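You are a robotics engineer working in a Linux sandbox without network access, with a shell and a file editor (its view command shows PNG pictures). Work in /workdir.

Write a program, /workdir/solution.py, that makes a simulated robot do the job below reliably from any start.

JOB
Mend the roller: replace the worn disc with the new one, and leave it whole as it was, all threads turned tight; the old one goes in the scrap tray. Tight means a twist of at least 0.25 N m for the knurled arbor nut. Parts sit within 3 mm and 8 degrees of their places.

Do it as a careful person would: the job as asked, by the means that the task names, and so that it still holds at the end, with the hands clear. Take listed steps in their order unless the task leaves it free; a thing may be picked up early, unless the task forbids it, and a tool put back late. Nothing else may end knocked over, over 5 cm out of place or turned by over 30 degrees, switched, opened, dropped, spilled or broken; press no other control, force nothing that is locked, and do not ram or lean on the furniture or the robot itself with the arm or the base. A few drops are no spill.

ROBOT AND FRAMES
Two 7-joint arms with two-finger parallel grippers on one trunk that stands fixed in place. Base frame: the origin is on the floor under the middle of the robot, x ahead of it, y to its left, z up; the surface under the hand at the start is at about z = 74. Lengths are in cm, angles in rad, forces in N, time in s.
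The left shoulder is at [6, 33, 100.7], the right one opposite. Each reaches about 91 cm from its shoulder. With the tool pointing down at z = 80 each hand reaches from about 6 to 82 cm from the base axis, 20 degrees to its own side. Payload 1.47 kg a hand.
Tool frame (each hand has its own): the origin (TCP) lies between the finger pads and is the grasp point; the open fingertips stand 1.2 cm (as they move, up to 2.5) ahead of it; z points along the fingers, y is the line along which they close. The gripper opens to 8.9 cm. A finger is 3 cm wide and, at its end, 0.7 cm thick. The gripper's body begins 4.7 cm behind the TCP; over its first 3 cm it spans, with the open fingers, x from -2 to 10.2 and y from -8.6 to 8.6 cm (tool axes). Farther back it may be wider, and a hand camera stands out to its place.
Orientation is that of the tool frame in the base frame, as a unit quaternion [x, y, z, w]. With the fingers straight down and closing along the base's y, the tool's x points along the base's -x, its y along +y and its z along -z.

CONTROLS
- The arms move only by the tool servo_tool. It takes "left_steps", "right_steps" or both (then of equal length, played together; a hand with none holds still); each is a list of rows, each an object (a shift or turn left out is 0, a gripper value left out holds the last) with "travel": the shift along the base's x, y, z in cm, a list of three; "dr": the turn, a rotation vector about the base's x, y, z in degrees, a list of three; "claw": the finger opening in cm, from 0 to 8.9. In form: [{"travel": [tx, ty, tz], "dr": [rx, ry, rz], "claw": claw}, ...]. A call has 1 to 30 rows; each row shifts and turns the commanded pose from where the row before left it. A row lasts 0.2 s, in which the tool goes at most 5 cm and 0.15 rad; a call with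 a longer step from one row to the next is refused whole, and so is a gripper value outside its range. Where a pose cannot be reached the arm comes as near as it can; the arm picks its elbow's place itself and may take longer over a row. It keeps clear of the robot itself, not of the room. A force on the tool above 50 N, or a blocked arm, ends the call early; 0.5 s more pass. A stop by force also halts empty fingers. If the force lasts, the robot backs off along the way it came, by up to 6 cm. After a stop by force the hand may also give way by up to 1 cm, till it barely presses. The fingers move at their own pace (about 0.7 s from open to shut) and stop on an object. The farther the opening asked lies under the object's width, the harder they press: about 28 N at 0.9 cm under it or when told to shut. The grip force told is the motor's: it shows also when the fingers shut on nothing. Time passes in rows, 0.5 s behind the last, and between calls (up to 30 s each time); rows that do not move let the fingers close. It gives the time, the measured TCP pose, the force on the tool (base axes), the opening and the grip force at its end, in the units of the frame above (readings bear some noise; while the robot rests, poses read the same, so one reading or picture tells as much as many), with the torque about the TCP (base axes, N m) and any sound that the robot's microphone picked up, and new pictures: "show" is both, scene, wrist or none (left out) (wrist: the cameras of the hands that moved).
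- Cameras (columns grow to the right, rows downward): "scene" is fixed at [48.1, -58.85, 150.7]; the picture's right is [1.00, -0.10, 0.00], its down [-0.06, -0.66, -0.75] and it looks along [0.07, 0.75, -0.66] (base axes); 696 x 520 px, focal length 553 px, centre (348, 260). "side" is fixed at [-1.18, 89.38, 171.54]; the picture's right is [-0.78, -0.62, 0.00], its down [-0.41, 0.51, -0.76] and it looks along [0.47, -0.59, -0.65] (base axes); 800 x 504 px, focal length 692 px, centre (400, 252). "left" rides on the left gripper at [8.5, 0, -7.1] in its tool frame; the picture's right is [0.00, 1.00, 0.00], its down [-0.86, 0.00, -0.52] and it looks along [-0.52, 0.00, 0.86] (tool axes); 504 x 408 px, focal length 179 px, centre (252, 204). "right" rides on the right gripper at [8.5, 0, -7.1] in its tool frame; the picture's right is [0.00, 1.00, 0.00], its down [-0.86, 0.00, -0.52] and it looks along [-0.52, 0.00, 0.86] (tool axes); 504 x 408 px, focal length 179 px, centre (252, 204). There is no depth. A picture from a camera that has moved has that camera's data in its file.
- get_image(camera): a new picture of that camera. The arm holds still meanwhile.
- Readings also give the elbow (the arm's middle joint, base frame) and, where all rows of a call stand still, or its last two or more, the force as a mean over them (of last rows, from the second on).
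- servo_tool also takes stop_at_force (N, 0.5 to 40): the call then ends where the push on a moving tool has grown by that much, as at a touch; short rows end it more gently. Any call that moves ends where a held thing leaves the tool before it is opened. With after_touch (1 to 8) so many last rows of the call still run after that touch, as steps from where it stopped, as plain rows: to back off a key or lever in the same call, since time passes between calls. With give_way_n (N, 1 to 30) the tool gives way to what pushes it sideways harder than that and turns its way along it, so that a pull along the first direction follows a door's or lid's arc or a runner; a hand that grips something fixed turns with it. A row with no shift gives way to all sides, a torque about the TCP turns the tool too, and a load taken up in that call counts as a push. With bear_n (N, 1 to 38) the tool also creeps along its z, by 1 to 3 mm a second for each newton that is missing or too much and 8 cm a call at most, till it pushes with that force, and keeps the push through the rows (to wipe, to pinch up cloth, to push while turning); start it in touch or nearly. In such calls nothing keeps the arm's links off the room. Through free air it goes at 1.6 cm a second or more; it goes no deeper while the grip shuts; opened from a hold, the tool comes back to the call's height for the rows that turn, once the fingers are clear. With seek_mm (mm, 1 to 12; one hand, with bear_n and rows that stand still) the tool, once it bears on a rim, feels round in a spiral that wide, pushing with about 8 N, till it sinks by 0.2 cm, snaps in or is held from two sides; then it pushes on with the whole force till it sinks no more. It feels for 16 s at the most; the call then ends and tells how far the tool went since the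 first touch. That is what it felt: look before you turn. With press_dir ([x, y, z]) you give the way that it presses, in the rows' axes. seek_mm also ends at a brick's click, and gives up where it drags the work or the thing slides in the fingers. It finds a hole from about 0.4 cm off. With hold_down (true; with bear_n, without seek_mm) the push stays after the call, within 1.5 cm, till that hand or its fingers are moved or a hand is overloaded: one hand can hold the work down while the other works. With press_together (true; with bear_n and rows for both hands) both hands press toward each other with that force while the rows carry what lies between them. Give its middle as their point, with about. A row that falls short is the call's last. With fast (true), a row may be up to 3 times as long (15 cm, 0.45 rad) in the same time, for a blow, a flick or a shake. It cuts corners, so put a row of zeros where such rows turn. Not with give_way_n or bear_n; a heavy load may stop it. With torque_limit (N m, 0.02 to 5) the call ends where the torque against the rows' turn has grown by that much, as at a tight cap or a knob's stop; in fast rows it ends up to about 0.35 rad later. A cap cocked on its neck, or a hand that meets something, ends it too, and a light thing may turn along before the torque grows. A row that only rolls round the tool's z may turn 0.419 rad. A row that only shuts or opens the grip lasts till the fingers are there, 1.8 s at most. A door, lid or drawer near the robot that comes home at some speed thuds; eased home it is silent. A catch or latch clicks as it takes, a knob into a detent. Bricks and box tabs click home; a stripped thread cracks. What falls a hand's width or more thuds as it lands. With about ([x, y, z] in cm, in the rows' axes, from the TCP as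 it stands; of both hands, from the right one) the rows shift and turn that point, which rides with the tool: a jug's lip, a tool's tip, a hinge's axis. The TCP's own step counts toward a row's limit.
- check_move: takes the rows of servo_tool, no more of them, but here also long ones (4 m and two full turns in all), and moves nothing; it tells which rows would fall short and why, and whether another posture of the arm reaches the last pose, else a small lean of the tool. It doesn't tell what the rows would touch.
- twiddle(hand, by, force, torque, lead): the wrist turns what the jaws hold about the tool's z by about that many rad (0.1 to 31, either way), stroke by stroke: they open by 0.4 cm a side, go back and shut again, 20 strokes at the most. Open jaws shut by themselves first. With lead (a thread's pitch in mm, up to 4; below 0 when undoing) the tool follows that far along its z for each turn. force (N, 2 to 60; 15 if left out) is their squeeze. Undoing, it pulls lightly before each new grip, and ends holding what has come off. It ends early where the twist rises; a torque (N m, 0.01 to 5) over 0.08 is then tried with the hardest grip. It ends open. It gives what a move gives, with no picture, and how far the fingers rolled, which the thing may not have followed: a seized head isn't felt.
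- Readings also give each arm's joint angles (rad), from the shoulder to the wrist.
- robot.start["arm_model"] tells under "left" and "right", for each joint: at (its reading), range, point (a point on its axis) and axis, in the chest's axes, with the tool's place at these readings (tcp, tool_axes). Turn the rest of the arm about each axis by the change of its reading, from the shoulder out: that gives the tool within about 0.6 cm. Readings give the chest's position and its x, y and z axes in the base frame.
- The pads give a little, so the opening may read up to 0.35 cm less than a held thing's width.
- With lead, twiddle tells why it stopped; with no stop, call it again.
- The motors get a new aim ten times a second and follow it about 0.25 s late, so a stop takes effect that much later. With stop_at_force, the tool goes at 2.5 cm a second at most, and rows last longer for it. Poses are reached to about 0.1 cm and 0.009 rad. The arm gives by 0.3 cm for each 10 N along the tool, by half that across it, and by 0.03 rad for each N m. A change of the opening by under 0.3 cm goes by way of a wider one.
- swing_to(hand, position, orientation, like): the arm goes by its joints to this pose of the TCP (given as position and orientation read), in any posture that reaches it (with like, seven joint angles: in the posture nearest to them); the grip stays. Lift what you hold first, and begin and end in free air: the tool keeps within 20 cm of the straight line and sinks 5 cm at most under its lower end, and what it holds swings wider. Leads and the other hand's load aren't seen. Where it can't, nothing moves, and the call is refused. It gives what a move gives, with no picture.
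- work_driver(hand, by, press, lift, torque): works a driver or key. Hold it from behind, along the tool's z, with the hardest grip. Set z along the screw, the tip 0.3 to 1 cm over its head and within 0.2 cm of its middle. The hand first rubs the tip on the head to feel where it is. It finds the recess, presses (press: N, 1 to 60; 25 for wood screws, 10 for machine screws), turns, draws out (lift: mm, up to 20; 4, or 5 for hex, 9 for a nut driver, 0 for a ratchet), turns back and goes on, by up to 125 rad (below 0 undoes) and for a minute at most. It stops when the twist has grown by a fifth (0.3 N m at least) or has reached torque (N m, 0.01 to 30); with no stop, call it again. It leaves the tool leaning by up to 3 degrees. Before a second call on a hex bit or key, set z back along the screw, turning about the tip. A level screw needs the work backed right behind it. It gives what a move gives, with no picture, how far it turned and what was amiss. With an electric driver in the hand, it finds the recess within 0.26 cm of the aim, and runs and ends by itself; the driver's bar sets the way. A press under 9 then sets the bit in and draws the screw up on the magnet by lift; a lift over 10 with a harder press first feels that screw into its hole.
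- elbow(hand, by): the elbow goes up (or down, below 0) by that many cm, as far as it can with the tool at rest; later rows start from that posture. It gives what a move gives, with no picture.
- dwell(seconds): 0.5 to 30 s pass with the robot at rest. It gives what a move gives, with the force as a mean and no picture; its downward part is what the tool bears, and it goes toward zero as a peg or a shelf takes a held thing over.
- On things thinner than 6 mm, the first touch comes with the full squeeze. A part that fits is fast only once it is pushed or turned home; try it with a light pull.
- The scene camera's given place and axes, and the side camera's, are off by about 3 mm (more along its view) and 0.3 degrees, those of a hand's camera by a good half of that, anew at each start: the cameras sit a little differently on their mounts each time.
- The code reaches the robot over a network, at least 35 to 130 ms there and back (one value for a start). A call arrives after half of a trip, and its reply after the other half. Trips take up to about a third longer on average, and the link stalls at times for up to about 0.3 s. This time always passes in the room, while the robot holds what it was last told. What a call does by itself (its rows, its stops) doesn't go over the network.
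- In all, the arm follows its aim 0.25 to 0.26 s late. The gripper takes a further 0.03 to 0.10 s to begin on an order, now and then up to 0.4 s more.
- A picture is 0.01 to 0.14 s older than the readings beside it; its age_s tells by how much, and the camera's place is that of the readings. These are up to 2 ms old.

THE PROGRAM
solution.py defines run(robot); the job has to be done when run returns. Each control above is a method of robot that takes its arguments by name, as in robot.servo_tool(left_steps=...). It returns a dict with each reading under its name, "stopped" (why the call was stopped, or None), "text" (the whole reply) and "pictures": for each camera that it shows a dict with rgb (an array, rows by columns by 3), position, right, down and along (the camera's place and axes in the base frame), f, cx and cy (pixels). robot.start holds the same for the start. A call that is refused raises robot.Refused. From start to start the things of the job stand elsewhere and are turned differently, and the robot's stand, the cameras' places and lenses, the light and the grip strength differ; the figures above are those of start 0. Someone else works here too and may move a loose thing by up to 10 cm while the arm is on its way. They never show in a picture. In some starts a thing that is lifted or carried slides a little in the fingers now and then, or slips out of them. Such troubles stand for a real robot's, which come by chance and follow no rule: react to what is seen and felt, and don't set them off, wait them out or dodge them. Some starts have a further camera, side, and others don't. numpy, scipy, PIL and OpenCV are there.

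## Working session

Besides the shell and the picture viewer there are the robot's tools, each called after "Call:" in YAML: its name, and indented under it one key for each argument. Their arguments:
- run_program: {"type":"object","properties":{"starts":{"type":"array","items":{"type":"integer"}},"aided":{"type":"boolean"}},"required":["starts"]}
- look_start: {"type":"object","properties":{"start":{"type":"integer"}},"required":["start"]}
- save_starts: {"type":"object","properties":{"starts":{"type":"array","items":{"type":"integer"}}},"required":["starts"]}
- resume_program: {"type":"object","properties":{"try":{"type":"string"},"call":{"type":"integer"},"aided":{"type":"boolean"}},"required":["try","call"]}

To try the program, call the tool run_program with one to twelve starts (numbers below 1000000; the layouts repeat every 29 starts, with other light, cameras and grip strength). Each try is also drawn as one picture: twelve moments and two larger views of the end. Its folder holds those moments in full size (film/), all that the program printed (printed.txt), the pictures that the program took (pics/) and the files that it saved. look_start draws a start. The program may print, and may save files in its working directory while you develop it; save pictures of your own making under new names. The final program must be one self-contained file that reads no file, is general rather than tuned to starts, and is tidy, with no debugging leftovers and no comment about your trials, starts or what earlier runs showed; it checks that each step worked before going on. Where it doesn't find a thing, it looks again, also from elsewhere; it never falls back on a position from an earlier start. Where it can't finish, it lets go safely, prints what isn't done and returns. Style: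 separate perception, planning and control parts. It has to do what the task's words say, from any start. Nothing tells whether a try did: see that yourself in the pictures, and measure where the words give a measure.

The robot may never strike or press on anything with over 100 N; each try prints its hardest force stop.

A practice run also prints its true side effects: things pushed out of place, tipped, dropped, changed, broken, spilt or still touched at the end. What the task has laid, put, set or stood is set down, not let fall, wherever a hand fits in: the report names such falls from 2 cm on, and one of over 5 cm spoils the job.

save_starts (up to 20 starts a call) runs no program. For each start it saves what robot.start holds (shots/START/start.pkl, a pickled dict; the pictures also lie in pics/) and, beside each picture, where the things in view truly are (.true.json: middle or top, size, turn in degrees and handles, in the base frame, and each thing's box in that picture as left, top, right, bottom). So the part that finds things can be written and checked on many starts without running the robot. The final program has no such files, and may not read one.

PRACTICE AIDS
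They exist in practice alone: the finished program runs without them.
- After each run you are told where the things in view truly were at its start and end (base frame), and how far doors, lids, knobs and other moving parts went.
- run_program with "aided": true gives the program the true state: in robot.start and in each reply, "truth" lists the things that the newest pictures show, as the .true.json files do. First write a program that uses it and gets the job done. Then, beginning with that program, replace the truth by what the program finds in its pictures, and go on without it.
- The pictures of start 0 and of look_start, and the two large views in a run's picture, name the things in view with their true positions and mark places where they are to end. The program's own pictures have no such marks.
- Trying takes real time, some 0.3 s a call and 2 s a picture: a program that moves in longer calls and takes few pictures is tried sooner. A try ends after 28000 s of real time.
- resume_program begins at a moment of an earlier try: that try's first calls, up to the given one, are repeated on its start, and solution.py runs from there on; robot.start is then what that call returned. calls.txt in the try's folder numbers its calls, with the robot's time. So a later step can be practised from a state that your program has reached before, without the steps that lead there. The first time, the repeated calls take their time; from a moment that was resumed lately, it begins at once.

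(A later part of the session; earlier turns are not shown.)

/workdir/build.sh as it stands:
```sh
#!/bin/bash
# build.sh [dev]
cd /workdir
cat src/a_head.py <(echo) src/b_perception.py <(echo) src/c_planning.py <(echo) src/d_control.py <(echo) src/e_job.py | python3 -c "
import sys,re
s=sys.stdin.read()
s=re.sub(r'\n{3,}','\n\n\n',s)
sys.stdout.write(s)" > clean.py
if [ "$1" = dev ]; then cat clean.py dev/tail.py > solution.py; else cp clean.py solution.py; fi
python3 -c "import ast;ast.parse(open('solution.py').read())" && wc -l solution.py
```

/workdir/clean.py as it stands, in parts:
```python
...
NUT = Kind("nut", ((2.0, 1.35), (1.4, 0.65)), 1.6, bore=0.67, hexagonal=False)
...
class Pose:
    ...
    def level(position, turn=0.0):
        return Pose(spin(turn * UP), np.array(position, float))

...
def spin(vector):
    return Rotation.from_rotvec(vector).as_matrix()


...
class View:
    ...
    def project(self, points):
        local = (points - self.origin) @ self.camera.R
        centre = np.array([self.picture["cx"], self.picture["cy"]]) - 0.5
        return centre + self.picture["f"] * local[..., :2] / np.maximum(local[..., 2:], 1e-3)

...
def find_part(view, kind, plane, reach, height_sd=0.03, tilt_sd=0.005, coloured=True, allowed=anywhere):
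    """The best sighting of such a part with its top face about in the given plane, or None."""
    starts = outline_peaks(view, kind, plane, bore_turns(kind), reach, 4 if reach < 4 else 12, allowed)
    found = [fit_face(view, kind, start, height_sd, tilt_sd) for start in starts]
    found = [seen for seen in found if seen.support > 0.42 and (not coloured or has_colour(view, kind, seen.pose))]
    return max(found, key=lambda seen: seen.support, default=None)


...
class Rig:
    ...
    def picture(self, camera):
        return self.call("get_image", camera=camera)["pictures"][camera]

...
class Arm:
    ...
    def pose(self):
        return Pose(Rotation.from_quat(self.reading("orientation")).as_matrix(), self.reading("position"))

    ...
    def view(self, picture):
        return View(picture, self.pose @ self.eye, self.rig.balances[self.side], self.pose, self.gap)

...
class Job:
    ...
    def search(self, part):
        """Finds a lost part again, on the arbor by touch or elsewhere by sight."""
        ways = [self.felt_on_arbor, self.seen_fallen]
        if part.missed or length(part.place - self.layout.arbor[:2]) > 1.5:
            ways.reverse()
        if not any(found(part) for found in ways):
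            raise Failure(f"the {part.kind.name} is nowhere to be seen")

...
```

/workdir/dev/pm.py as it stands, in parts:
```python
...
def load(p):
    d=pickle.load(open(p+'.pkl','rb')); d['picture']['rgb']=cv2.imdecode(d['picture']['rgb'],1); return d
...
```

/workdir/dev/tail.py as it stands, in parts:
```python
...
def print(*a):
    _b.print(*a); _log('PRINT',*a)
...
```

```bash
cd /workdir && ./build.sh && cat dev/t_reg.py | head -40 && cat dev/pm.py && ls runs/021_start2 && cat runs/021_start2/log.txt | cut -c1-220 | head -70
```

```text
1902 solution.py
"""regression: old vs new find_part on saved pictures with truth"""
import sys,glob,time,importlib.util,numpy as np
sys.path[:0]=['.','dev','old']
from pm import load
import clean as N, clean1 as O
NM={'knurled arbor nut':'NUT','roller flange':'FLANGE','spacer':'SPACER','disc':'DISC','worn disc':'WORN'}
def view(S,d):
    T=S.Pose(*d['tool']); return S.View(d['picture'],T@S.Pose(*d['eye']),d['balance'],T,d['gap'])
if __name__=='__main__':
    rng=np.random.default_rng(0); res={}; tm={'O':0,'N':0}
    for f in sorted(glob.glob('runs/015_*/p*.pkl'))[::int(sys.argv[1])]:
        if int(f[-7:-4])<30: continue
        d=load(f[:-4])
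        if 'tool' not in d: continue
        tcp=d['tool'][1]
        ts=[t for t in d['truth'] if t['name'] in NM and t['tilt']<2 and np.hypot(*(np.array(t['centre'][:2])-tcp[:2]))<1.5 and t['centre'][2]<tcp[2]]
        if not ts: continue
        t=max(ts,key=lambda t:t['centre'][2]); top=np.array([*t['centre'][:2],t['foot_top_z'][1]])
        if tcp[2]-top[2]>9: continue
        off=np.append(rng.uniform(-.5,.5,2),0); held=d['load'] is not None
        for nm,S in (('O',O),('N',N)):
            k=getattr(S,NM[t['name']]); t0=time.time()
            s=S.find_part(view(S,d),k,S.Pose.level(top+off),1.5 if held else 2.5,coloured=not held,**(dict(height_sd=.4,tilt_sd=.1) if held else {})); tm[nm]+=time.time()-t0
            e=[np.nan]*6 if s is None else [*(d['tool'][0].T@(s.pose.p-top)),np.degrees(S.wrap(s.pose.turn-np.radians(t['yaw']+90),S.SIXTH)) if k.hexagonal else 0,np.degrees(np.arccos(min(abs(s.pose.R[2,2]),1))),s.support]
            res.setdefault((k.name,held,nm),[]).append(e)
    for k,v in sorted(res.items()):
        v=np.array(v); print(k,len(v),'miss',np.isnan(v[:,0]).sum(),'med',np.nanmedian(v,0).round(2),'sd',np.nanstd(v,0).round(2),'minsup %.2f'%np.nanmin(v[:,5]))
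    print(tm)
"""pm.py out.png zoom cols  run/pNNN[:x,y,z,half] ...  -- montage of saved pictures, optional crop round a world point"""
import sys,pickle,cv2,numpy as np
def load(p):
    d=pickle.load(open(p+'.pkl','rb')); d['picture']['rgb']=cv2.imdecode(d['picture']['rgb'],1); return d
if __name__=='__main__':
    out,size,cols=sys.argv[1],int(sys.argv[2]),int(sys.argv[3]); tiles=[]
    for a in sys.argv[4:]:
        p,_,c=a.partition(':'); d=load(p); pic=d['picture']; im=pic['rgb'][:,:,::-1].copy()
        if c:
            x,y,z,h=map(float,c.split(',')); v=np.array([x,y,z])-pic['position']
            dep=v@pic['along']; u=pic['cx']+pic['f']*(v@pic['right'])/dep; w=pic['cy']+pic['f']*(v@pic['down'])/dep; r=pic['f']*h/dep
            s=size/(2*r); M=np.array([[s,0,-s*(u-r)],[0,s,-s*(w-r)]]); im=cv2.warpAffine(im,M,(size,size),flags=cv2.INTER_CUBIC)
        else:
            s=size/im.shape[1]; im=cv2.resize(im,None,fx=s,fy=s,interpolation=cv2.INTER_CUBIC); im=np.pad(im,((0,size-im.shape[0]),(0,0),(0,0)))
        cv2.putText(im,p.split('_')[-1],(3,14),0,0.45,(0,255,255),1); tiles.append(im)
    while len(tiles)%cols: tiles.append(tiles[0]*0)
    cv2.imwrite(out,np.vstack([np.hstack(tiles[i:i+cols]) for i in range(0,len(tiles),cols)]))
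calls.txt
film
film.png
log.txt
p005.pkl
p014.pkl
p017.pkl
p021.pkl
p024.pkl
p027.pkl
p030.pkl
p033.pkl
p036.pkl
p039.pkl
p042.pkl
p045.pkl
pics
printed.txt
solution.py
>> survey
     tray 4 ([62.0, -5.0, 74.4], 8) [([61.5, -5.3, 74.4], 5.0)]
     arbor [60.5, 13.5, 93.0] [] [] eye [8.44, -0.003, -7.05]
>> measure_arbor 
#1 t10 r 30r [-7.35, -26.2, 0.66] g- -> p[30.59, -35.97, 111.93] h2.5 lean[0.2, 0.1] F[0.0, -0.5, -0.7] gap8.86 q7 -0.1  
#2 t12 r 6r [-0.59, -2.1, 0.05] g- -> p[29.92, -38.04, 112.02] h-11.7 lean[-0.1, 0.0] F[0.4, -0.6, -0.4] gap8.86 q7 0.0  
#3 t18 l 30r [27.12, -6.95, -20.01] claw 8.9 g- -> p[60.45, 13.47, 98.93] h-19.3 lean[-0.2, 0.0] F[0.0, 0.2, -0.6] gap8.87 q7 -0.1  
#4 t20 l dwell g- -> p[60.44, 13.46, 98.94] h-19.5 lean[-0.1, -0.1] F[-0.6, 0.5, -0.4] gap8.87 q7 -0.1  
#5 image left
     find nut r4.5 () {'height_sd': 0.6} -> [61.45, 13.08, 92.89] turn 1.3 tilt [0.1, -0.1] sup 0.72  TRUE [61.5, 13.0, 93.0] yaw 0 tilt 0
>> feel_top 93.39 2.0
#6 t21 l 2r [1.01, -0.38, -0.05] claw 2.8 g- -> p[61.53, 12.94, 98.95] h-20.0 lean[0.2, 0.3] F[-0.3, 0.0, -0.2] gap2.75 q7 -0.2  
#7 t23 l 5r [-0.08, 0.14, -2.44] g4.0 -> p[61.45, 13.18, 96.42] h-19.9 lean[0.0, 0.2] F[-0.1, 0.2, 0.3] gap2.75 q7 -0.2  
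#8 t26 l 26r [0.0, -0.1, -2.51] g4.0 -> p[61.41, 13.26, 95.47] h-19.5 lean[0.1, -0.2] F[0.4, -0.3, 0.6] gap2.75 q7 -0.2 STOP stopped in row 12 (left hand): the force on the tool changed by as much as  
#9 t27 l 2r [0.0, 0.0, 0.6] g10.0 -> p[61.55, 13.27, 96.09] h-19.5 lean[0.1, -0.2] F[0.0, -0.8, 1.0] gap2.75 q7 -0.2  
     top 92.94
#10 t28 l 1r [0.0, 0.0, 0.0] claw 8.9 g- -> p[61.55, 13.27, 96.08] h-19.5 lean[0.1, -0.2] F[-0.6, -0.2, 0.0] gap8.87 q7 -0.2  
#11 t29 l 1r [-0.1, -0.19, -0.14] g5.0 -> p[61.34, 13.05, 95.97] h-20.0 lean[-0.0, -0.2] F[0.5, 0.3, 0.7] gap8.87 q7 -0.2  
#12 t31 l 9r [0.11, 0.03, -1.13] g- -> p[61.42, 13.03, 94.84] h-65.6 lean[0.1, 0.1] F[0.3, 0.2, -0.9] gap8.87 q7 -0.9  
#13 t32 l dwell g- -> p[61.39, 13.01, 94.85] h-65.6 lean[0.1, 0.1] F[-0.4, -0.4, -0.4] gap8.87 q7 -0.9  
#14 image left
#15 t36 l 16r [0.06, 0.07, -0.01] g- -> p[61.53, 13.07, 94.88] h-145.6 lean[0.2, 0.1] F[-0.1, 0.3, 0.3] gap8.87 q7 -2.3  
#16 t37 l dwell g- -> p[61.53, 13.08, 94.88] h-145.6 lean[0.2, 0.1] F[0.2, -0.7, 0.2] gap8.87 q7 -2.3  
#17 image left
#18 t44 l 30r [-0.08, -0.0, -0.04] g- -> p[61.5, 13.1, 94.87] h22.3 lean[0.2, -0.1] F[0.7, -0.2, 0.3] gap8.87 q7 0.5  
#19 t45 l 3r [-0.0, -0.0, -0.0] g- -> p[61.44, 13.06, 94.81] h25.9 lean[0.1, 0.2] F[0.1, 0.5, 0.3] gap8.87 q7 0.6  
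#20 t46 l dwell g- -> p[61.43, 13.07, 94.82] h25.9 lean[0.1, 0.2] F[0.4, 0.0, 0.4] gap8.87 q7 0.6  
#21 image left
#22 t50 l 16r [0.02, 0.01, 0.02] g- -> p[61.49, 13.11, 94.76] h106.3 lean[0.2, 0.0] F[0.3, -0.4, 0.2] gap8.87 q7 1.9  
#23 t52 l dwell g- -> p[61.5, 13.1, 94.77] h106.3 lean[0.2, 0.0] F[0.5, -0.1, 0.6] gap8.87 q7 1.9  
#24 image left
     find nut r1.8 (0.4,) {} -> [61.55, 13.13, 92.78] turn 1.9 tilt [0.0, -0.1] sup 0.85  TRUE [61.5, 13.0, 93.0] yaw 0 tilt 0
     find nut r1.8 (0.4,) {} -> [61.59, 12.96, 92.76] turn -0.4 tilt [-0.0, -0.1] sup 0.81  TRUE [61.5, 13.0, 93.0] yaw 0 tilt 0
     find nut r1.8 (0.4,) {} -> [61.37, 13.07, 92.71] turn -9.4 tilt [0.2, -0.0] sup 0.62  TRUE [61.5, 13.0, 93.0] yaw 0 tilt 0
     find nut r1.8 (0.4,) {} -> [61.39, 12.96, 92.8] turn 1.7 tilt [-0.1, 0.2] sup 0.71  TRUE [61.5, 13.0, 93.0] yaw 0 tilt 0
     find nut r0.5 (0.15,) {} -> [61.44, 13.14, 92.84] turn 5.7 tilt [0.1, -0.1] sup 0.84  TRUE [61.5, 13.0, 93.0] yaw 0 tilt 0
     find nut r0.5 (0.15,) {} -> [61.58, 13.08, 92.82] turn -0.0 tilt [-0.0, -0.1] sup 0.81  TRUE [61.5, 13.0, 93.0] yaw 0 tilt 0
     find nut r0.5 (0.15,) {} -> [61.37, 12.96, 92.77] turn -5.8 tilt [0.2, 0.0] sup 0.61  TRUE [61.5, 13.0, 93.0] yaw 0 tilt 0
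     find nut r0.5 (0.15,) {} -> [61.5, 12.94, 92.86] turn -8.6 tilt [-0.1, 0.2] sup 0.71  TRUE [61.5, 13.0, 93.0] yaw 0 tilt 0
     plate 5.6
     arbor [61.488, 13.023, 92.944] [[61.488, 13.023]] [] eye [8.386, 0.093, -7.103]
#25 t60 l 24r [-2.42, 5.04, 0.07] g- -> p[59.08, 18.12, 94.93] h-19.5 lean[-0.0, -0.1] F[-0.6, -0.7, 0.5] gap8.87 q7 -0.2  
#26 t62 l dwell g- -> p[59.08, 18.12, 94.92] h-19.5 lean[-0.0, -0.1] F[-0.5, 0.1, -0.5] gap8.87 q7 -0.2  
#27 image left
#28 t63 l 3r [-2.71, -7.51, -0.08] g- -> p[56.38, 10.71, 94.8] h-20.0 lean[0.0, -0.0] F[-0.7, -0.1, -0.1] gap8.87 q7 -0.1  
#29 t64 l dwell g- -> p[56.4, 10.76, 94.8] h-20.0 lean[-0.0, -0.1] F[-1.3, -0.2, 0.2] gap8.87 q7 -0.1  
#30 image left
#31 t65 l 2r [0.38, 3.96, 0.04] g- -> p[56.7, 14.62, 94.79] h-20.0 lean[-0.0, -0.2] F[0.1, -1.6, 0.3] gap8.87 q7 -0.1  
#32 t66 l dwell g- -> p[56.71, 14.66, 94.81] h-20.0 lean[-0.0, -0.1] F[0.6, 0.4, -0.9] gap8.87 q7 -0.1  
#33 image left
#34 t68 l 3r [3.39, 6.3, 0.03] g- -> p[60.17, 20.93, 94.81] h-19.5 lean[-0.2, 0.4] F[-0.4, 0.1, 1.1] gap8.87 q7 -0.3  
#35 t69 l dwell g- -> p[60.13, 20.89, 94.78] h-19.5 lean[-0.2, 0.4] F[-0.9, -0.9, -0.4] gap8.87 q7 -0.3  
#36 image left
#37 t70 l 5r [-4.78, -13.1, 0.06] g- -> p[55.2, 7.61, 95.04] h-20.0 lean[0.1, -0.0] F[-0.3, -0.1, -1.2] gap8.87 q7 0.0  
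#38 t72 l dwell g- -> p[55.22, 7.66, 95.02] h-20.0 lean[0.1, -0.1] F[0.2, 0.2, -0.7] gap8.87 q7 -0.0  
#39 image left
#40 t73 l 3r [6.27, 5.36, 2.42] g- -> p[61.49, 13.12, 97.5] h-19.9 lean[-0.0, -0.1] F[-0.2, 0.0, -0.9] gap8.87 q7 -0.2  
#41 t74 l dwell g- -> p[61.49, 13.14, 97.51] h-19.9 lean[0.1, -0.0] F[-0.3, 0.3, -0.3] gap8.87 q7 -0.2  
#42 image left
#43 t75 l 2r [-0.0, -0.12, -2.67] g- -> p[61.53, 13.02, 94.78] h-19.9 lean[0.1, -0.0] F[-0.1, -0.8, 0.6] gap8.87 q7 -0.2  
#44 t76 l dwell g- -> p[61.53, 13.01, 94.81] h-19.9 lean[0.1, -0.0] F[0.0, -0.3, -0.3] gap8.87 q7 -0.2  
#45 image left
>> leave
#46 t78 l 2r [0.0, 0.0, 4.13] g- -> p[61.61, 13.06, 98.9] h-19.9 lean[0.1, -0.0] F[1.2, -0.3, 0.3] gap8.87 q7 -0.2  
#47 t81 l 15r [-31.61, 24.94, 13.1] g- -> p[29.98, 38.03, 111.91] h11.9 lean[0.0, 0.0] F[0.3, 0.4, 0.3] gap8.87 q7 0.5  
```

```bash
cd /workdir && export OMP_NUM_THREADS=1 OPENBLAS_NUM_THREADS=1 && cat > dev/t_cal.py <<'EOF'
import sys,glob,re,numpy as np
sys.path[:0]=['.','dev']
from pm import load
import clean as S
from clean import *
from t_reg import view
np.set_printoptions(precision=2,suppress=True,linewidth=200)
def cal(views,top,told,verbose=False):
    def eye(v): return told@Pose(spin(v[3:6]),v[:3])
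    def nut(v): return np.append(v[6:],top[2])
    def cor(w,v): return replace(w,camera=w.tool@eye(v))
    def misfit(v):
        e=[cor(w,v).project(nut(v))-px for w,px in sights]
        return np.concatenate([*e,0.3*v[:6]/[0.2,0.2,0.3,0.004,0.004,0.004]])
    v=np.concatenate([np.zeros(6),top[:2]])
    for reach,sd in ((1.8,0.4),(0.5,0.15),(0.5,0.1)):
        f=[(w,find_part(cor(w,v),NUT,Pose.level(nut(v)),reach,sd)) for w in views]
        sights=[(w,cor(w,v).project(s.pose.p)) for w,s in f if s]
        v=optimize.least_squares(misfit,v,loss='soft_l1',f_scale=0.7).x
    if verbose: print('   res',misfit(v)[:-6], [s is not None for w,s in f])
    return eye(v),nut(v),v
for st in (2,11,16,14,13,3,9,10,7,12):
    fs=sorted(glob.glob(f'runs/021_start{st}/p*.pkl'))
    ds=[load(f[:-4]) for f in fs]; vs=[view(S,d) for d in ds]
    told=Pose(*ds[0]['eye'])
    felt=float(re.search(r'top (9\d\.\d+)',open(f'runs/021_start{st}/log.txt').read().split('feel_top')[1].split('\n',1)[1]).group(1))
    t=[t for t in ds[1]['truth'] if 'nut' in t['name']][0]; top=np.array([*t['centre'][:2],felt])
    on=vs[1:-7]; side=vs[-7:]
    print('start',st,'felt',felt,'n',len(on),'f',vs[1].picture['f'])
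    for name,sel in (('on',on),('all',on+side+vs[:1]),('on+4,4',on+side[:2]),('on+4,7',on+side[3:5]),('on+far',on+vs[:1])):
        e,n,v=cal(sel,top,told,name=='all')
        free=[]
        for w in on+side[-1:]:
            s=find_part(replace(w,camera=w.tool@e),NUT,Pose.level(n),0.5,1.0)
            if s: free.append(s.pose.p[2]-felt)
        print('  %-8s'%name,v[:3],np.degrees(v[3:6]),'nut',n[:2]-top[:2],'free z %.2f'%np.median(free))
EOF
python3 dev/t_cal.py
```

```text
start 2 felt 92.94 n 4 f 179.1
  on       [ 0.1   0.07 -0.  ] [-0.02  0.03 -0.  ] nut [-0.01  0.02] free z -0.14
   res [ 0.07 -0.41  0.03  0.1  -0.1   0.27  0.13 -0.06  0.04  0.46 -0.35  0.37 -0.17  0.2   0.39 -0.35  0.36 -0.31 -0.21 -0.09  0.24 -0.37 -0.78  0.11] [True, True, True, True, True, True, True, True, True, True, True, True]
  all      [ 0.05  0.03 -0.43] [ 0.15  0.22 -0.12] nut [-0.01  0.02] free z 0.16
  on+4,4   [ 0.09  0.04 -0.43] [ 0.16  0.05 -0.09] nut [-0.01  0.01] free z 0.17
  on+4,7   [ 0.07 -0.03 -0.43] [-0.07  0.17 -0.07] nut [-0.01  0.03] free z 0.18
  on+far   [ 0.12  0.01 -0.34] [ 0.03 -0.11 -0.15] nut [-0.02  0.01] free z 0.11
start 11 felt 92.94 n 4 f 179.1
  on       [-0.08  0.08  0.01] [-0.02 -0.02  0.  ] nut [-0.02 -0.  ] free z -0.08
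   res [ 0.04 -0.28  0.12  0.21 -0.11 -0.01 -0.08  0.07 -0.08  0.49 -0.31  0.29 -0.06  0.17  0.26 -0.22  0.12 -0.31 -0.04 -0.17  0.21 -0.38 -0.08  0.08] [True, True, True, True, True, True, True, True, True, True, True, True]
  all      [-0.11  0.06 -0.33] [0.2  0.16 0.1 ] nut [-0.02  0.  ] free z 0.16
  on+4,4   [-0.08  0.05 -0.33] [ 0.16 -0.02  0.08] nut [-0.01 -0.  ] free z 0.16
  on+4,7   [-0.08  0.02 -0.35] [0.06 0.05 0.16] nut [-0.01  0.01] free z 0.19
  on+far   [-0.08  0.02 -0.29] [ 0.03 -0.01  0.02] nut [-0.02  0.  ] free z 0.14
start 16 felt 92.97 n 4 f 179.1
  on       [ 0.12 -0.09 -0.07] [ 0.01  0.03 -0.02] nut [-0.01  0.04] free z 0.00
   res [ 0.28 -0.43  0.08  0.36 -0.48 -0.03  0.02  0.19  0.15  0.27  0.01  0.13 -0.23  0.03  0.01 -0.05 -0.02 -0.14  0.08  0.1   0.02 -0.46  0.08 -0.12] [True, True, True, True, True, True, True, True, True, True, True, True]
  all      [ 0.1  -0.11 -0.31] [0.17 0.15 0.14] nut [-0.01  0.04] free z 0.17
  on+4,4   [ 0.13 -0.12 -0.32] [0.1  0.02 0.14] nut [-0.01  0.03] free z 0.18
  on+4,7   [ 0.12 -0.14 -0.32] [0.02 0.07 0.14] nut [-0.01  0.04] free z 0.19
  on+far   [ 0.11 -0.14 -0.33] [0.06 0.08 0.03] nut [-0.01  0.04] free z 0.20
start 14 felt 92.95 n 4 f 179.1
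  on       [-0.19  0.13 -0.2 ] [-0.03 -0.03  0.02] nut [0.   0.01] free z 0.01
   res [ 0.19 -0.34  0.24  0.3  -0.23 -0.16 -0.17  0.36  0.24  0.   -0.62  0.2  -0.13  0.29 -0.05 -0.12  0.27 -0.28  0.13  0.07  0.23 -0.3  -0.24 -0.04] [True, True, True, True, True, True, True, True, True, True, True, True]
  all      [-0.23  0.12 -0.34] [ 0.04  0.09 -0.11] nut [0.   0.01] free z 0.11
  on+4,4   [-0.21  0.13 -0.39] [ 0.08 -0.01 -0.2 ] nut [0.01 0.01] free z 0.15
  on+4,7   [-0.2   0.09 -0.33] [-0.1  -0.   -0.06] nut [-0.    0.01] free z 0.11
  on+far   [-0.19  0.1  -0.36] [-0.01 -0.08 -0.02] nut [0.   0.01] free z 0.13
start 13 felt 92.94 n 4 f 179.1
  on       [ 0.01  0.05 -0.08] [0. 0. 0.] nut [-0.02 -0.  ] free z 0.18
   res [ 0.06 -0.48  0.27  0.32 -0.23 -0.25 -0.18  0.32  0.09  0.41 -0.04  0.07 -0.53  0.41  0.2  -0.1   0.06 -0.33 -0.03 -0.24  0.3  -0.39 -0.02  0.14] [True, True, True, True, True, True, True, True, True, True, True, True]
  all      [-0.04  0.12 -0.01] [0.24 0.31 0.37] nut [-0.01 -0.  ] free z 0.11
  on+4,4   [ 0.03  0.1  -0.02] [ 0.13 -0.02  0.34] nut [-0.01 -0.01] free z 0.13
  on+4,7   [ 0.01  0.06 -0.02] [0.02 0.1  0.39] nut [-0.01  0.  ] free z 0.13
  on+far   [-0.    0.06 -0.01] [-0.    0.08  0.08] nut [-0.01 -0.  ] free z 0.12
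start 3 felt 92.95 n 4 f 179.1
  on       [0.05 0.02 0.01] [-0.01  0.01 -0.01] nut [-0.02 -0.01] free z -0.17
   res [ 0.3  -0.38  0.2   0.19 -0.08 -0.19 -0.12  0.37  0.3  -0.15 -0.48  0.17 -0.37  0.18  0.06  0.03  0.34 -0.18 -0.18  0.02  0.14 -0.33 -0.19  0.28] [True, True, True, True, True, True, True, True, True, True, True, True]
  all      [-0.02 -0.07 -0.37] [-0.02  0.26 -0.15] nut [-0.02 -0.01] free z 0.12
  on+4,4   [ 0.03 -0.05 -0.42] [ 0.08  0.03 -0.23] nut [-0.02 -0.01] free z 0.15
  on+4,7   [ 0.03 -0.07 -0.36] [-0.03  0.05 -0.09] nut [-0.02 -0.  ] free z 0.11
  on+far   [ 0.05 -0.02 -0.18] [ 0.03 -0.02 -0.04] nut [-0.02 -0.01] free z -0.03
start 9 felt 92.94 n 4 f 179.1
  on       [-0.14  0.09 -0.13] [-0.01 -0.02  0.01] nut [-0.02 -0.01] free z 0.23
   res [-0.04 -0.04  0.44  0.57 -0.29 -0.24 -0.55  0.35  0.25 -0.11 -0.17 -0.01  0.16  0.62 -0.1  -0.41  0.24 -0.2  -0.01 -0.    0.03 -0.12 -0.12 -0.18] [True, True, True, True, True, True, True, True, True, True, True, True]
  all      [-0.12  0.11  0.05] [-0.05 -0.07 -0.04] nut [-0.03 -0.  ] free z 0.09
  on+4,4   [-0.13  0.1   0.01] [-0.07 -0.03  0.01] nut [-0.02 -0.  ] free z 0.13
  on+4,7   [-0.16  0.07  0.06] [-0.24  0.06 -0.04] nut [-0.03 -0.01] free z 0.10
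  on+far   [-0.14  0.1  -0.07] [-0.02 -0.01  0.03] nut [-0.02 -0.01] free z 0.18
start 10 felt 92.95 n 4 f 179.1
  on       [-0.05 -0.17  0.14] [ 0.05 -0.02 -0.  ] nut [-0.02  0.03] free z 0.20
   res [ 0.2  -0.48  0.24  0.46 -0.27  0.49 -0.06  0.09  0.18  0.36  0.18 -0.25 -0.27  0.32  0.03 -0.22  0.   -0.12 -0.17 -0.28  0.03 -0.5  -0.18  0.06] [True, True, True, True, True, True, True, True, True, True, True, True]
  all      [-0.04 -0.14  0.26] [ 0.13 -0.03  0.22] nut [-0.03  0.03] free z 0.09
  on+4,4   [-0.03 -0.16  0.24] [-0.01 -0.03  0.31] nut [-0.02  0.03] free z 0.11
  on+4,7   [-0.04 -0.18  0.25] [-0.07 -0.03  0.17] nut [-0.02  0.03] free z 0.12
  on+far   [-0.05 -0.16  0.17] [ 0.04 -0.03 -0.02] nut [-0.02  0.03] free z 0.17
start 7 felt 92.94 n 4 f 179.1
  on       [ 0.05 -0.01  0.  ] [ 0.02  0.01 -0.01] nut [-0.03  0.01] free z 0.25
   res [ 0.04 -0.22  0.03  0.23 -0.05 -0.15 -0.09 -0.01  0.18  0.32  0.21 -0.12 -0.23 -0.06  0.25  0.02  0.1   0.14 -0.05 -0.16 -0.33 -0.3  -0.19  0.32] [True, True, True, True, True, True, True, True, True, True, True, True]
  all      [0.03 0.04 0.17] [0.08 0.18 0.42] nut [-0.02  0.01] free z 0.12
  on+4,4   [0.08 0.04 0.18] [ 0.07 -0.01  0.44] nut [-0.02  0.02] free z 0.11
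  on+4,7   [0.04 0.04 0.17] [0.08 0.15 0.34] nut [-0.02  0.02] free z 0.13
  on+far   [0.05 0.03 0.24] [-0.02  0.05  0.02] nut [-0.02  0.01] free z 0.08
start 12 felt 92.94 n 4 f 179.1
  on       [-0.    0.17 -0.09] [-0.03 -0.01  0.  ] nut [-0.02  0.02] free z 0.23
   res [ 0.1  -0.47 -0.07  0.37 -0.56  0.26  0.17 -0.14  0.15  0.71  0.06 -0.36 -0.08 -0.09  0.01 -0.17 -0.03  0.35 -0.04 -0.01  0.12 -0.39  0.04  0.05] [True, True, True, True, True, True, True, True, True, True, True, True]
  all      [0.   0.22 0.06] [ 0.06 -0.    0.08] nut [-0.01  0.03] free z 0.10
  on+4,4   [0.01 0.21 0.06] [ 0.03 -0.03  0.32] nut [-0.01  0.02] free z 0.11
  on+4,7   [-0.02  0.21  0.06] [ 0.    0.08 -0.  ] nut [-0.01  0.02] free z 0.11
  on+far   [-0.01  0.19  0.05] [-0.04  0.03  0.06] nut [-0.01  0.02] free z 0.12
```

```bash
cd /workdir && cat dev/sum.py && cat exp/inject.py && sed -n 835,875p runs/020_start3/log.txt | cut -c1-250
```

```text
import sys,glob,re
for d in sorted(glob.glob('runs/%s_start*'%sys.argv[1]),key=lambda d:int(d.split('start')[1])):
    if len(sys.argv)>2 and d.split('start')[1] not in sys.argv[2:]: continue
    print('==',d)
    for i,l in enumerate(open(d+'/log.txt')):
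        l=l.rstrip().replace('np.float64','')
        if re.search(r'## |PRINT|^     (found|grip|seen)|EXC|Traceback|Error|real s',l): print(i+1,l[:200])

# ---- practice only: drop parts on purpose
_INJ={'n':0,'rng':None,'done':{}}
_travel=Job.travel
def _drop_travel(self,arm,goal,opening=None):
    if _INJ['rng'] is None: _INJ['rng']=np.random.default_rng(int(abs(self.layout.arbor[0]*1000))+SEED)
    rng=_INJ['rng']; part=arm.load
    if part and length((goal.p-arm.pose.p)[:2])>10 and _INJ['n']<MAXDROPS and _INJ['done'].get(id(part),0)<2 and rng.random()<PDROP[part.kind.name] and not is_pinch(arm.grip):
        _INJ['n']+=1; _INJ['done'][id(part)]=_INJ['done'].get(id(part),0)+1
        self.make_way(arm)
        course=self.layout.low_course(arm.side,arm.course(goal),arm.hull(opening))
        if course[0].p[2]>arm.pose.p[2]+0.3: arm.move(course[0])
        ks=[k for k in range(1,15) if length((course[k].p-self.layout.arbor)[:2])>1.5]
        k=int(rng.choice(ks)); far=length((course[k].p-self.layout.arbor)[:2])
        w=2*part.kind.radius+1.6
        if rng.random()<PTILT and far>8:
            tilt=rng.uniform(0.5,1.0); arm.move_along(course[1:k+1])
            arm.move(within_reach(arm.side,arm.pose.at_height(max(arm.pose.p[2],self.layout.bench+rng.uniform(14,22)))))
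            keep=arm.pose; away=unit((keep.p-self.layout.arbor)*[1,1,0]); back=-toward(bearing(arm.side,keep.p))
            axis=np.cross(UP,unit(back+0.5*toward(rng.uniform(0,6.28))))
            arm.play(rows_along([keep,Pose(spin(tilt*axis)@keep.R,keep.p)],3.0))
            arm.release(LOST); _log('   ## DROP',part.kind.name,'far %.1f z %.0f tilt %.0f'%(far,keep.p[2],np.degrees(tilt)))
            arm.play(rows_along([arm.pose,keep],3.0))
        else:
            rows=rows_along([arm.pose,*course[1:]],3.0,eased=True); at=arm.pose.p+np.cumsum([r['travel'] for r in rows],0)
            i=int(np.argmin(length(at-course[k].p))); rows[max(i-1,0)]['claw']=w
            self.rig.do('servo_tool',**{arm.side+'_steps':rows[:min(i+2,30)]})
            arm.release(LOST); _log('   ## DROP',part.kind.name,'far %.1f z %.0f moving'%(far,course[k].p[2]))
        raise Mishap(f'the {part.kind.name} was dropped on purpose')
    return _travel(self,arm,goal,opening)
Job.travel=_drop_travel
SEED,MAXDROPS,PTILT=0,5,0.5
PDROP={'nut':0.6,'flange':0.3,'spacer':0.3,'disc':0.6,'worn disc':0.4}
#685 t1820 r 2r [0.0, 0.0, 1.52] g- -> p[59.82, -14.32, 82.98] h18.9 lean[0.4, -0.1] F[-0.4, 0.6, -0.2] gap8.86 q7 -0.6  
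#686 t1824 r 20r [2.18, 3.4, -0.03] claw 8.9 g- -> p[62.03, -10.9, 83.03] h-83.9 lean[0.1, 0.3] F[-0.2, 0.2, 0.0] gap8.86 q7 1.2  
#687 t1826 r 4r [-0.03, -0.02, -1.58] g5.0 -> p[61.95, -11.01, 81.44] h-83.8 lean[0.0, -0.0] F[0.6, 0.3, 0.5] gap8.86 q7 1.2  
#688 t1827 r dwell g- -> p[61.96, -11.0, 81.47] h-83.8 lean[0.2, 0.0] F[-0.2, 0.1, -1.0] gap8.86 q7 1.2  
#689 image right
     seen [([60.26, -11.6, 75.3], 90, np.float64(-9.0)), ([60.91, -11.28, 76.49], 91, np.float64(-9.0)), ([60.15, -11.59, 75.53], 92, np.float64(-9.0))]  TRUE [17.8, -30.5, 74.7] tilt 35
     found askew [57.88, -24.47, 75.96] 90  TRUE [17.8, -30.5, 74.7] tilt 35
>> regrasp nut
#690 check every row is in reach
#691 t1835 r 2r [0.0, 0.0, 1.48] g- -> p[62.03, -10.96, 82.96] h-83.8 lean[0.2, 0.0] F[-0.5, 0.5, -0.3] gap8.86 q7 1.2  
#692 t1838 r 18r [-0.31, -13.47, 7.5] claw 6.0 g- -> p[61.5, -23.19, 94.32] h-7.3 lean[-29.1, 3.1] F[0.5, 0.6, -0.6] gap5.94 q7 0.1  right hand out of reach, approached as far as the arm can: row 15 (row 15: the arm is stretched; short by 0.4 cm and 
PRINT Trying again: the right hand did not get to where it was sent.
>> regrasp nut
#693 check every row is in reach
#694 t1841 r 3r [0.22, -1.24, -3.86] claw 6.0 g- -> p[61.51, -23.17, 94.35] h-7.4 lean[-29.1, 3.2] F[-0.4, 0.8, -0.1] gap5.94 q7 0.1  right hand out of reach, approached as far as the arm can: row 1 (row 1: the arm is stretched; short by 0.6 cm and 0
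PRINT Trying again: the right hand did not get to where it was sent.
>> regrasp nut
#695 check every row is in reach
#696 t1843 r 3r [0.21, -1.26, -3.89] claw 6.0 g- -> p[61.51, -23.16, 94.35] h-7.4 lean[-29.1, 3.2] F[0.5, 0.5, 0.6] gap5.94 q7 0.1  right hand out of reach, approached as far as the arm can: row 1 (row 1: the arm is stretched; short by 0.6 cm and 0.0
PRINT Trying again: the right hand did not get to where it was sent.
>> regrasp nut
#697 check every row is in reach
#698 t1846 r 3r [0.21, -1.27, -3.89] claw 6.0 g- -> p[61.49, -23.26, 94.36] h-6.8 lean[-29.2, 2.9] F[-0.2, -0.1, 0.1] gap5.94 q7 0.1  right hand out of reach, approached as far as the arm can: row 1 (row 1: the arm is stretched; short by 0.5 cm and 0
PRINT Trying again: the right hand did not get to where it was sent.
PRINT Stopped: the step 'set aside' failed again and again. Not done: the worn disc is not in the tray; the new disc is not fitted; the roller is not whole and tight.
>> leave
#699 t1847 r 2r [-0.31, -0.05, 4.59] g- -> p[61.23, -23.38, 95.39] h-6.7 lean[-29.1, 2.9] F[0.2, 0.5, -0.9] gap5.94 q7 0.1  right hand out of reach, approached as far as the arm can: row 1 (row 1: the arm is stretched; short by 1.1 cm and 0.0 rad)
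PRINT Trying again: the right hand did not get to where it was sent.
#700 t1848 r 2r [0.0, 0.0, 3.56] g- -> p[61.03, -23.41, 96.31] h-6.8 lean[-29.0, 3.0] F[0.3, -1.0, 0.0] gap5.94 q7 0.1  right hand out of reach, approached as far as the arm can: row 1 (row 1: the arm is stretched; short by 0.9 cm and 0.0 rad)
PRINT Trying again: the right hand did not get to where it was sent.
#701 t1849 r 2r [0.0, 0.0, 2.64] g- -> p[60.9, -23.48, 97.02] h-6.9 lean[-28.7, 3.0] F[0.7, -0.3, -0.4] gap5.94 q7 0.1  right hand out of reach, approached as far as the arm can: row 1 (row 1: the arm is stretched; short by 0.7 cm and 0.0 rad)
PRINT Trying again: the right hand did not get to where it was sent.
#702 t1850 r 2r [0.0, 0.0, 1.93] g- -> p[60.62, -23.56, 97.9] h-6.8 lean[-28.5, 3.1] F[1.1, -0.3, 0.0] gap5.94 q7 0.1  right hand out of reach, approached as far as the arm can: row 2 (row 2: the arm is stretched; short by 1.1 cm and 0.0 rad)
#703 t1853 r 13r [-30.62, -14.44, 14.1] g- -> p[29.97, -37.9, 112.02] h-11.6 lean[0.0, 0.1] F[-0.4, 0.4, 0.7] gap5.94 q7 -0.6  
real s 2825
```

```bash
cd /workdir && python3 dev/sum.py 020 9 14 | cut -c1-210 | head -190
```

```text
== runs/020_start9
74    ## DROP nut far 2.2 z 98 moving
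75 PRINT Trying again: the nut was dropped on purpose.
97      seen []  TRUE [51.5, -17.0, 93.0] tilt 0
112      seen [([71.72, -16.92, 77.91], 98, (2.79)), ([71.65, -17.35, 70.38], 80, (1.93)), ([71.49, -16.63, 77.23], 84, (1.74))]  TRUE [51.5, -17.0, 93.0] tilt 0
113      found askew [71.72, -16.92, 77.91] 98  TRUE [51.5, -17.0, 93.0] tilt 0
124 PRINT Trying again: the fingers did not close on the nut.
147      seen [([58.16, -12.58, 75.53], 102, (0.88)), ([57.66, -13.88, 74.76], 91, (0.7)), ([56.79, -12.59, 72.76], 90, (0.62))]  TRUE [51.5, -17.0, 93.0] tilt 0
165      seen [([51.02, -33.14, 73.45], 87, (0.04)), ([51.15, -32.78, 76.73], 86, (-0.14)), ([50.82, -32.44, 75.9], 89, (-0.28))]  TRUE [51.5, -17.0, 93.0] tilt 0
183      seen [([57.93, -21.36, 74.71], 88, (0.23)), ([58.58, -21.11, 77.9], 108, (0.21)), ([57.95, -21.26, 74.43], 88, (0.16))]  TRUE [51.5, -17.0, 93.0] tilt 0
205      seen [([81.92, -22.22, 73.89], 94, (1.77)), ([82.44, -24.7, 73.38], 94, (1.68)), ([82.6, -22.35, 71.5], 90, (1.51))]  TRUE [51.5, -17.0, 93.0] tilt 0
222      seen [([86.94, -21.27, 76.74], 82, (1.95)), ([87.09, -21.06, 77.93], 102, (1.91)), ([86.8, -21.14, 77.75], 102, (1.8))]  TRUE [51.5, -17.0, 93.0] tilt 0
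223      found askew [86.94, -21.27, 76.74] 82  TRUE [51.5, -17.0, 93.0] tilt 0
229 PRINT Trying again: the right hand met something on its way down.
258 PRINT Trying again: the right hand met something on its way down.
264 PRINT Trying again: the right hand met something on its way down.
282 PRINT Trying again: the right hand met something on its way down.
307 PRINT Trying again: the right hand met something on its way down.
313 PRINT Trying again: the right hand met something on its way down.
342 PRINT Trying again: the right hand met something on its way down.
348 PRINT Trying again: the right hand met something on its way down.
349 PRINT Stopped: the step 'set aside' failed again and again. Not done: the worn disc is not in the tray; the new disc is not fitted; the roller is not whole and tight.
353 real s 951
== runs/020_start14
75    ## DROP nut far 2.3 z 98 moving
76 PRINT Trying again: the nut was dropped on purpose.
98      seen [([56.03, -41.91, 75.52], 86, (0.28)), ([54.83, -41.61, 74.05], 83, (0.19)), ([57.9, -44.07, 73.03], 85, (-0.31))]  TRUE [51.5, -27.0, 93.0] tilt 0
116      seen [([20.81, -14.52, 75.74], 62, (1.39)), ([20.69, -14.11, 75.4], 62, (1.28)), ([20.13, -15.04, 74.6], 118, (0.93))]  TRUE [51.5, -27.0, 93.0] tilt 0
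131      seen [([64.43, -15.57, 74.56], 104, (3.45)), ([65.53, -15.96, 73.23], 85, (3.19)), ([65.46, -15.97, 76.85], 91, (2.76))]  TRUE [51.5, -27.0, 93.0] tilt 0
132      found askew [64.43, -15.57, 76.13] 104  TRUE [51.5, -27.0, 93.0] tilt 0
143 PRINT Trying again: the fingers did not close on the nut.
166      seen [([55.84, -41.49, 74.58], 94, (-0.18)), ([56.36, -40.82, 73.86], 92, (-0.58)), ([56.47, -40.97, 73.17], 84, (-0.61))]  TRUE [51.5, -27.0, 93.0] tilt 0
182      seen [([65.21, -17.76, 73.89], 83, (1.68)), ([63.77, -17.01, 73.5], 82, (1.65)), ([65.17, -18.26, 73.95], 98, (1.36))]  TRUE [51.5, -27.0, 93.0] tilt 0
202      seen [([66.33, -16.28, 75.46], 165, (2.35)), ([65.43, -16.26, 74.43], 83, (2.16)), ([64.91, -16.95, 77.79], 100, (1.93))]  TRUE [51.5, -27.0, 93.0] tilt 0
203      found askew [66.33, -16.28, 75.43] 165  TRUE [51.5, -27.0, 93.0] tilt 0
215 PRINT Trying again: the fingers did not close on the nut.
237      seen [([58.38, -22.54, 77.88], 104, (0.73)), ([58.0, -24.14, 69.69], 88, (0.49)), ([58.02, -23.66, 69.98], 92, (0.21))]  TRUE [51.5, -27.0, 93.0] tilt 0
255      seen [([56.42, -41.35, 76.25], 87, (-0.26)), ([56.05, -41.53, 74.3], 95, (-0.28)), ([56.2, -40.75, 73.06], 87, (-0.31))]  TRUE [51.5, -27.0, 93.0] tilt 0
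273      seen [([57.3, -28.6, 76.15], 91, (0.95)), ([57.12, -30.51, 74.26], 92, (0.95)), ([57.02, -30.26, 75.42], 91, (0.86))]  TRUE [51.5, -27.0, 93.0] tilt 0
296      seen [([52.43, -7.83, 76.65], 59, (-1.21)), ([52.64, -8.03, 76.86], 121, (-1.69)), ([53.21, -5.38, 74.82], 14, (-9.0))]  TRUE [51.5, -27.0, 93.0] tilt 0
314      seen [([55.85, -0.85, 75.28], 90, (-0.59)), ([55.93, -0.79, 74.11], 94, (-0.75)), ([55.79, 0.45, 75.64], 92, (-9.0))]  TRUE [51.5, -27.0, 93.0] tilt 0
336      seen [([55.19, -3.51, 74.8], 106, (-0.28)), ([55.15, -3.78, 75.92], 100, (-0.34)), ([54.79, -6.34, 76.1], 62, (-1.07))]  TRUE [51.5, -27.0, 93.0] tilt 0
354      seen []  TRUE [51.5, -27.0, 93.0] tilt 0
376      seen [([19.73, -9.91, 77.14], 54, (2.33)), ([19.76, -13.48, 77.19], 54, (2.22)), ([18.31, -12.04, 74.99], 54, (1.67))]  TRUE [51.5, -27.0, 93.0] tilt 0
377      found askew [19.73, -9.91, 77.14] 54  TRUE [51.5, -27.0, 93.0] tilt 0
390 PRINT Trying again: the fingers did not close on the nut.
413      seen [([20.09, -29.5, 77.75], 57, (2.32)), ([20.12, -28.54, 77.81], 57, (2.25)), ([19.21, -31.74, 76.27], 127, (2.21))]  TRUE [51.5, -27.0, 93.0] tilt 0
414      found askew [20.09, -29.5, 77.75] 57  TRUE [51.5, -27.0, 93.0] tilt 0
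446 PRINT Trying again: the fingers did not close on the nut.
469      seen [([19.97, -32.49, 77.12], 127, (2.22)), ([20.0, -32.19, 77.36], 127, (2.12)), ([18.15, -32.97, 74.87], 54, (2.11))]  TRUE [51.5, -27.0, 93.0] tilt 0
470      found askew [19.97, -32.49, 77.12] 127  TRUE [51.5, -27.0, 93.0] tilt 0
482 PRINT Trying again: the fingers did not close on the nut.
505      seen [([19.23, -42.74, 75.79], 47, (1.78)), ([19.16, -43.03, 76.07], 50, (1.75)), ([18.75, -42.89, 75.17], 127, (1.15))]  TRUE [51.5, -27.0, 93.0] tilt 0
523      seen [([39.95, -43.3, 76.94], 115, (0.11)), ([41.1, -43.56, 77.19], 101, (0.09)), ([41.41, -40.37, 74.98], 87, (0.01))]  TRUE [51.5, -27.0, 93.0] tilt 0
541      seen [([41.24, -44.37, 75.77], 94, (0.36)), ([40.66, -45.72, 76.22], 95, (0.11)), ([40.84, -45.26, 76.23], 95, (0.04))]  TRUE [51.5, -27.0, 93.0] tilt 0
563      seen [([19.89, -42.43, 76.15], 40, (1.72)), ([19.67, -44.35, 75.9], 39, (1.57)), ([19.64, -45.51, 75.91], 38, (1.39))]  TRUE [51.5, -27.0, 93.0] tilt 0
581      seen [([20.32, -22.48, 76.8], 47, (1.86)), ([24.3, -21.46, 78.77], 36, (0.85)), ([20.11, -23.02, 76.42], 106, (0.81))]  TRUE [51.5, -27.0, 93.0] tilt 0
582      found askew [20.32, -22.48, 76.8] 47  TRUE [51.5, -27.0, 93.0] tilt 0
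596 PRINT Trying again: the fingers did not close on the nut.
619      seen [([19.75, -7.3, 77.65], 57, (1.84)), ([19.74, -7.76, 77.64], 57, (1.76)), ([19.75, -8.2, 77.72], 57, (0.76))]  TRUE [51.5, -27.0, 93.0] tilt 0
637      seen [([18.53, -24.56, 75.32], 137, (1.6)), ([19.46, -23.21, 75.78], 38, (0.91)), ([18.86, -24.13, 76.54], 26, (0.81))]  TRUE [51.5, -27.0, 93.0] tilt 0
655      seen [([22.18, -31.27, 77.56], 27, (1.14)), ([25.01, -29.96, 78.82], 30, (0.82)), ([18.4, -31.72, 75.81], 24, (0.01))]  TRUE [51.5, -27.0, 93.0] tilt 0
678      seen [([19.26, -26.46, 74.97], 35, (1.29)), ([19.59, -24.54, 75.18], 128, (0.98)), ([18.63, -26.49, 77.28], 93, (0.93))]  TRUE [51.5, -27.0, 93.0] tilt 0
695      seen [([18.6, -43.51, 75.37], 51, (1.7)), ([20.22, -40.62, 77.35], 127, (1.55)), ([18.32, -43.04, 75.16], 142, (1.52))]  TRUE [51.5, -27.0, 93.0] tilt 0
696      found askew [19.75, -7.3, 77.65] 57  TRUE [51.5, -27.0, 93.0] tilt 0
707 PRINT Trying again: the fingers did not close on the nut.
731      seen [([19.82, 11.66, 77.6], 124, (1.19)), ([17.32, 12.65, 73.87], 54, (0.29)), ([17.34, 9.65, 73.83], 123, (0.24))]  TRUE [51.5, -27.0, 93.0] tilt 0
749      seen [([20.0, 11.39, 77.13], 50, (1.42)), ([20.45, 10.91, 77.38], 50, (1.12)), ([19.76, 7.12, 77.67], 56, (0.12))]  TRUE [51.5, -27.0, 93.0] tilt 0
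769      seen [([19.26, -9.61, 76.29], 57, (1.02)), ([18.47, -11.32, 75.16], 57, (0.9)), ([18.59, -11.05, 75.35], 57, (0.88))]  TRUE [51.5, -27.0, 93.0] tilt 0
791      seen [([19.6, -36.75, 76.74], 126, (2.31)), ([19.96, -34.71, 77.14], 127, (2.26)), ([19.78, -36.96, 76.94], 126, (2.25))]  TRUE [51.5, -27.0, 93.0] tilt 0
792      found askew [19.6, -36.75, 76.15] 126  TRUE [51.5, -27.0, 93.0] tilt 0
804 PRINT Trying again: the fingers did not close on the nut.
827      seen [([19.58, -45.21, 75.79], 36, (1.36)), ([18.41, -41.89, 78.09], 99, (1.05)), ([18.39, -41.26, 78.06], 100, (0.98))]  TRUE [51.5, -27.0, 93.0] tilt 0
845      seen [([45.43, -30.85, 73.16], 88, (-0.06)), ([45.52, -30.68, 70.59], 84, (-0.31)), ([45.32, -29.66, 73.63], 83, (-0.53))]  TRUE [51.5, -27.0, 93.0] tilt 0
863      seen [([20.33, -46.11, 76.55], 50, (1.28)), ([20.03, -45.99, 75.77], 110, (0.74)), ([20.65, -46.1, 76.11], 83, (0.43))]  TRUE [51.5, -27.0, 93.0] tilt 0
886      seen [([19.08, -45.19, 75.68], 39, (1.85)), ([22.06, -47.93, 78.66], 44, (0.55)), ([17.48, -44.59, 73.81], 132, (-0.39))]  TRUE [51.5, -27.0, 93.0] tilt 0
904      seen [([18.37, -40.04, 75.47], 119, (1.58)), ([20.11, -40.44, 77.31], 128, (1.44)), ([20.07, -40.56, 77.25], 128, (1.41))]  TRUE [51.5, -27.0, 93.0] tilt 0
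905      found askew [19.08, -45.19, 75.6] 39  TRUE [51.5, -27.0, 93.0] tilt 0
916 PRINT Trying again: the fingers did not close on the nut.
917 PRINT Stopped: the step 'set aside' failed again and again. Not done: the worn disc is not in the tray; the new disc is not fitted; the roller is not whole and tight.
921 real s 2649
```

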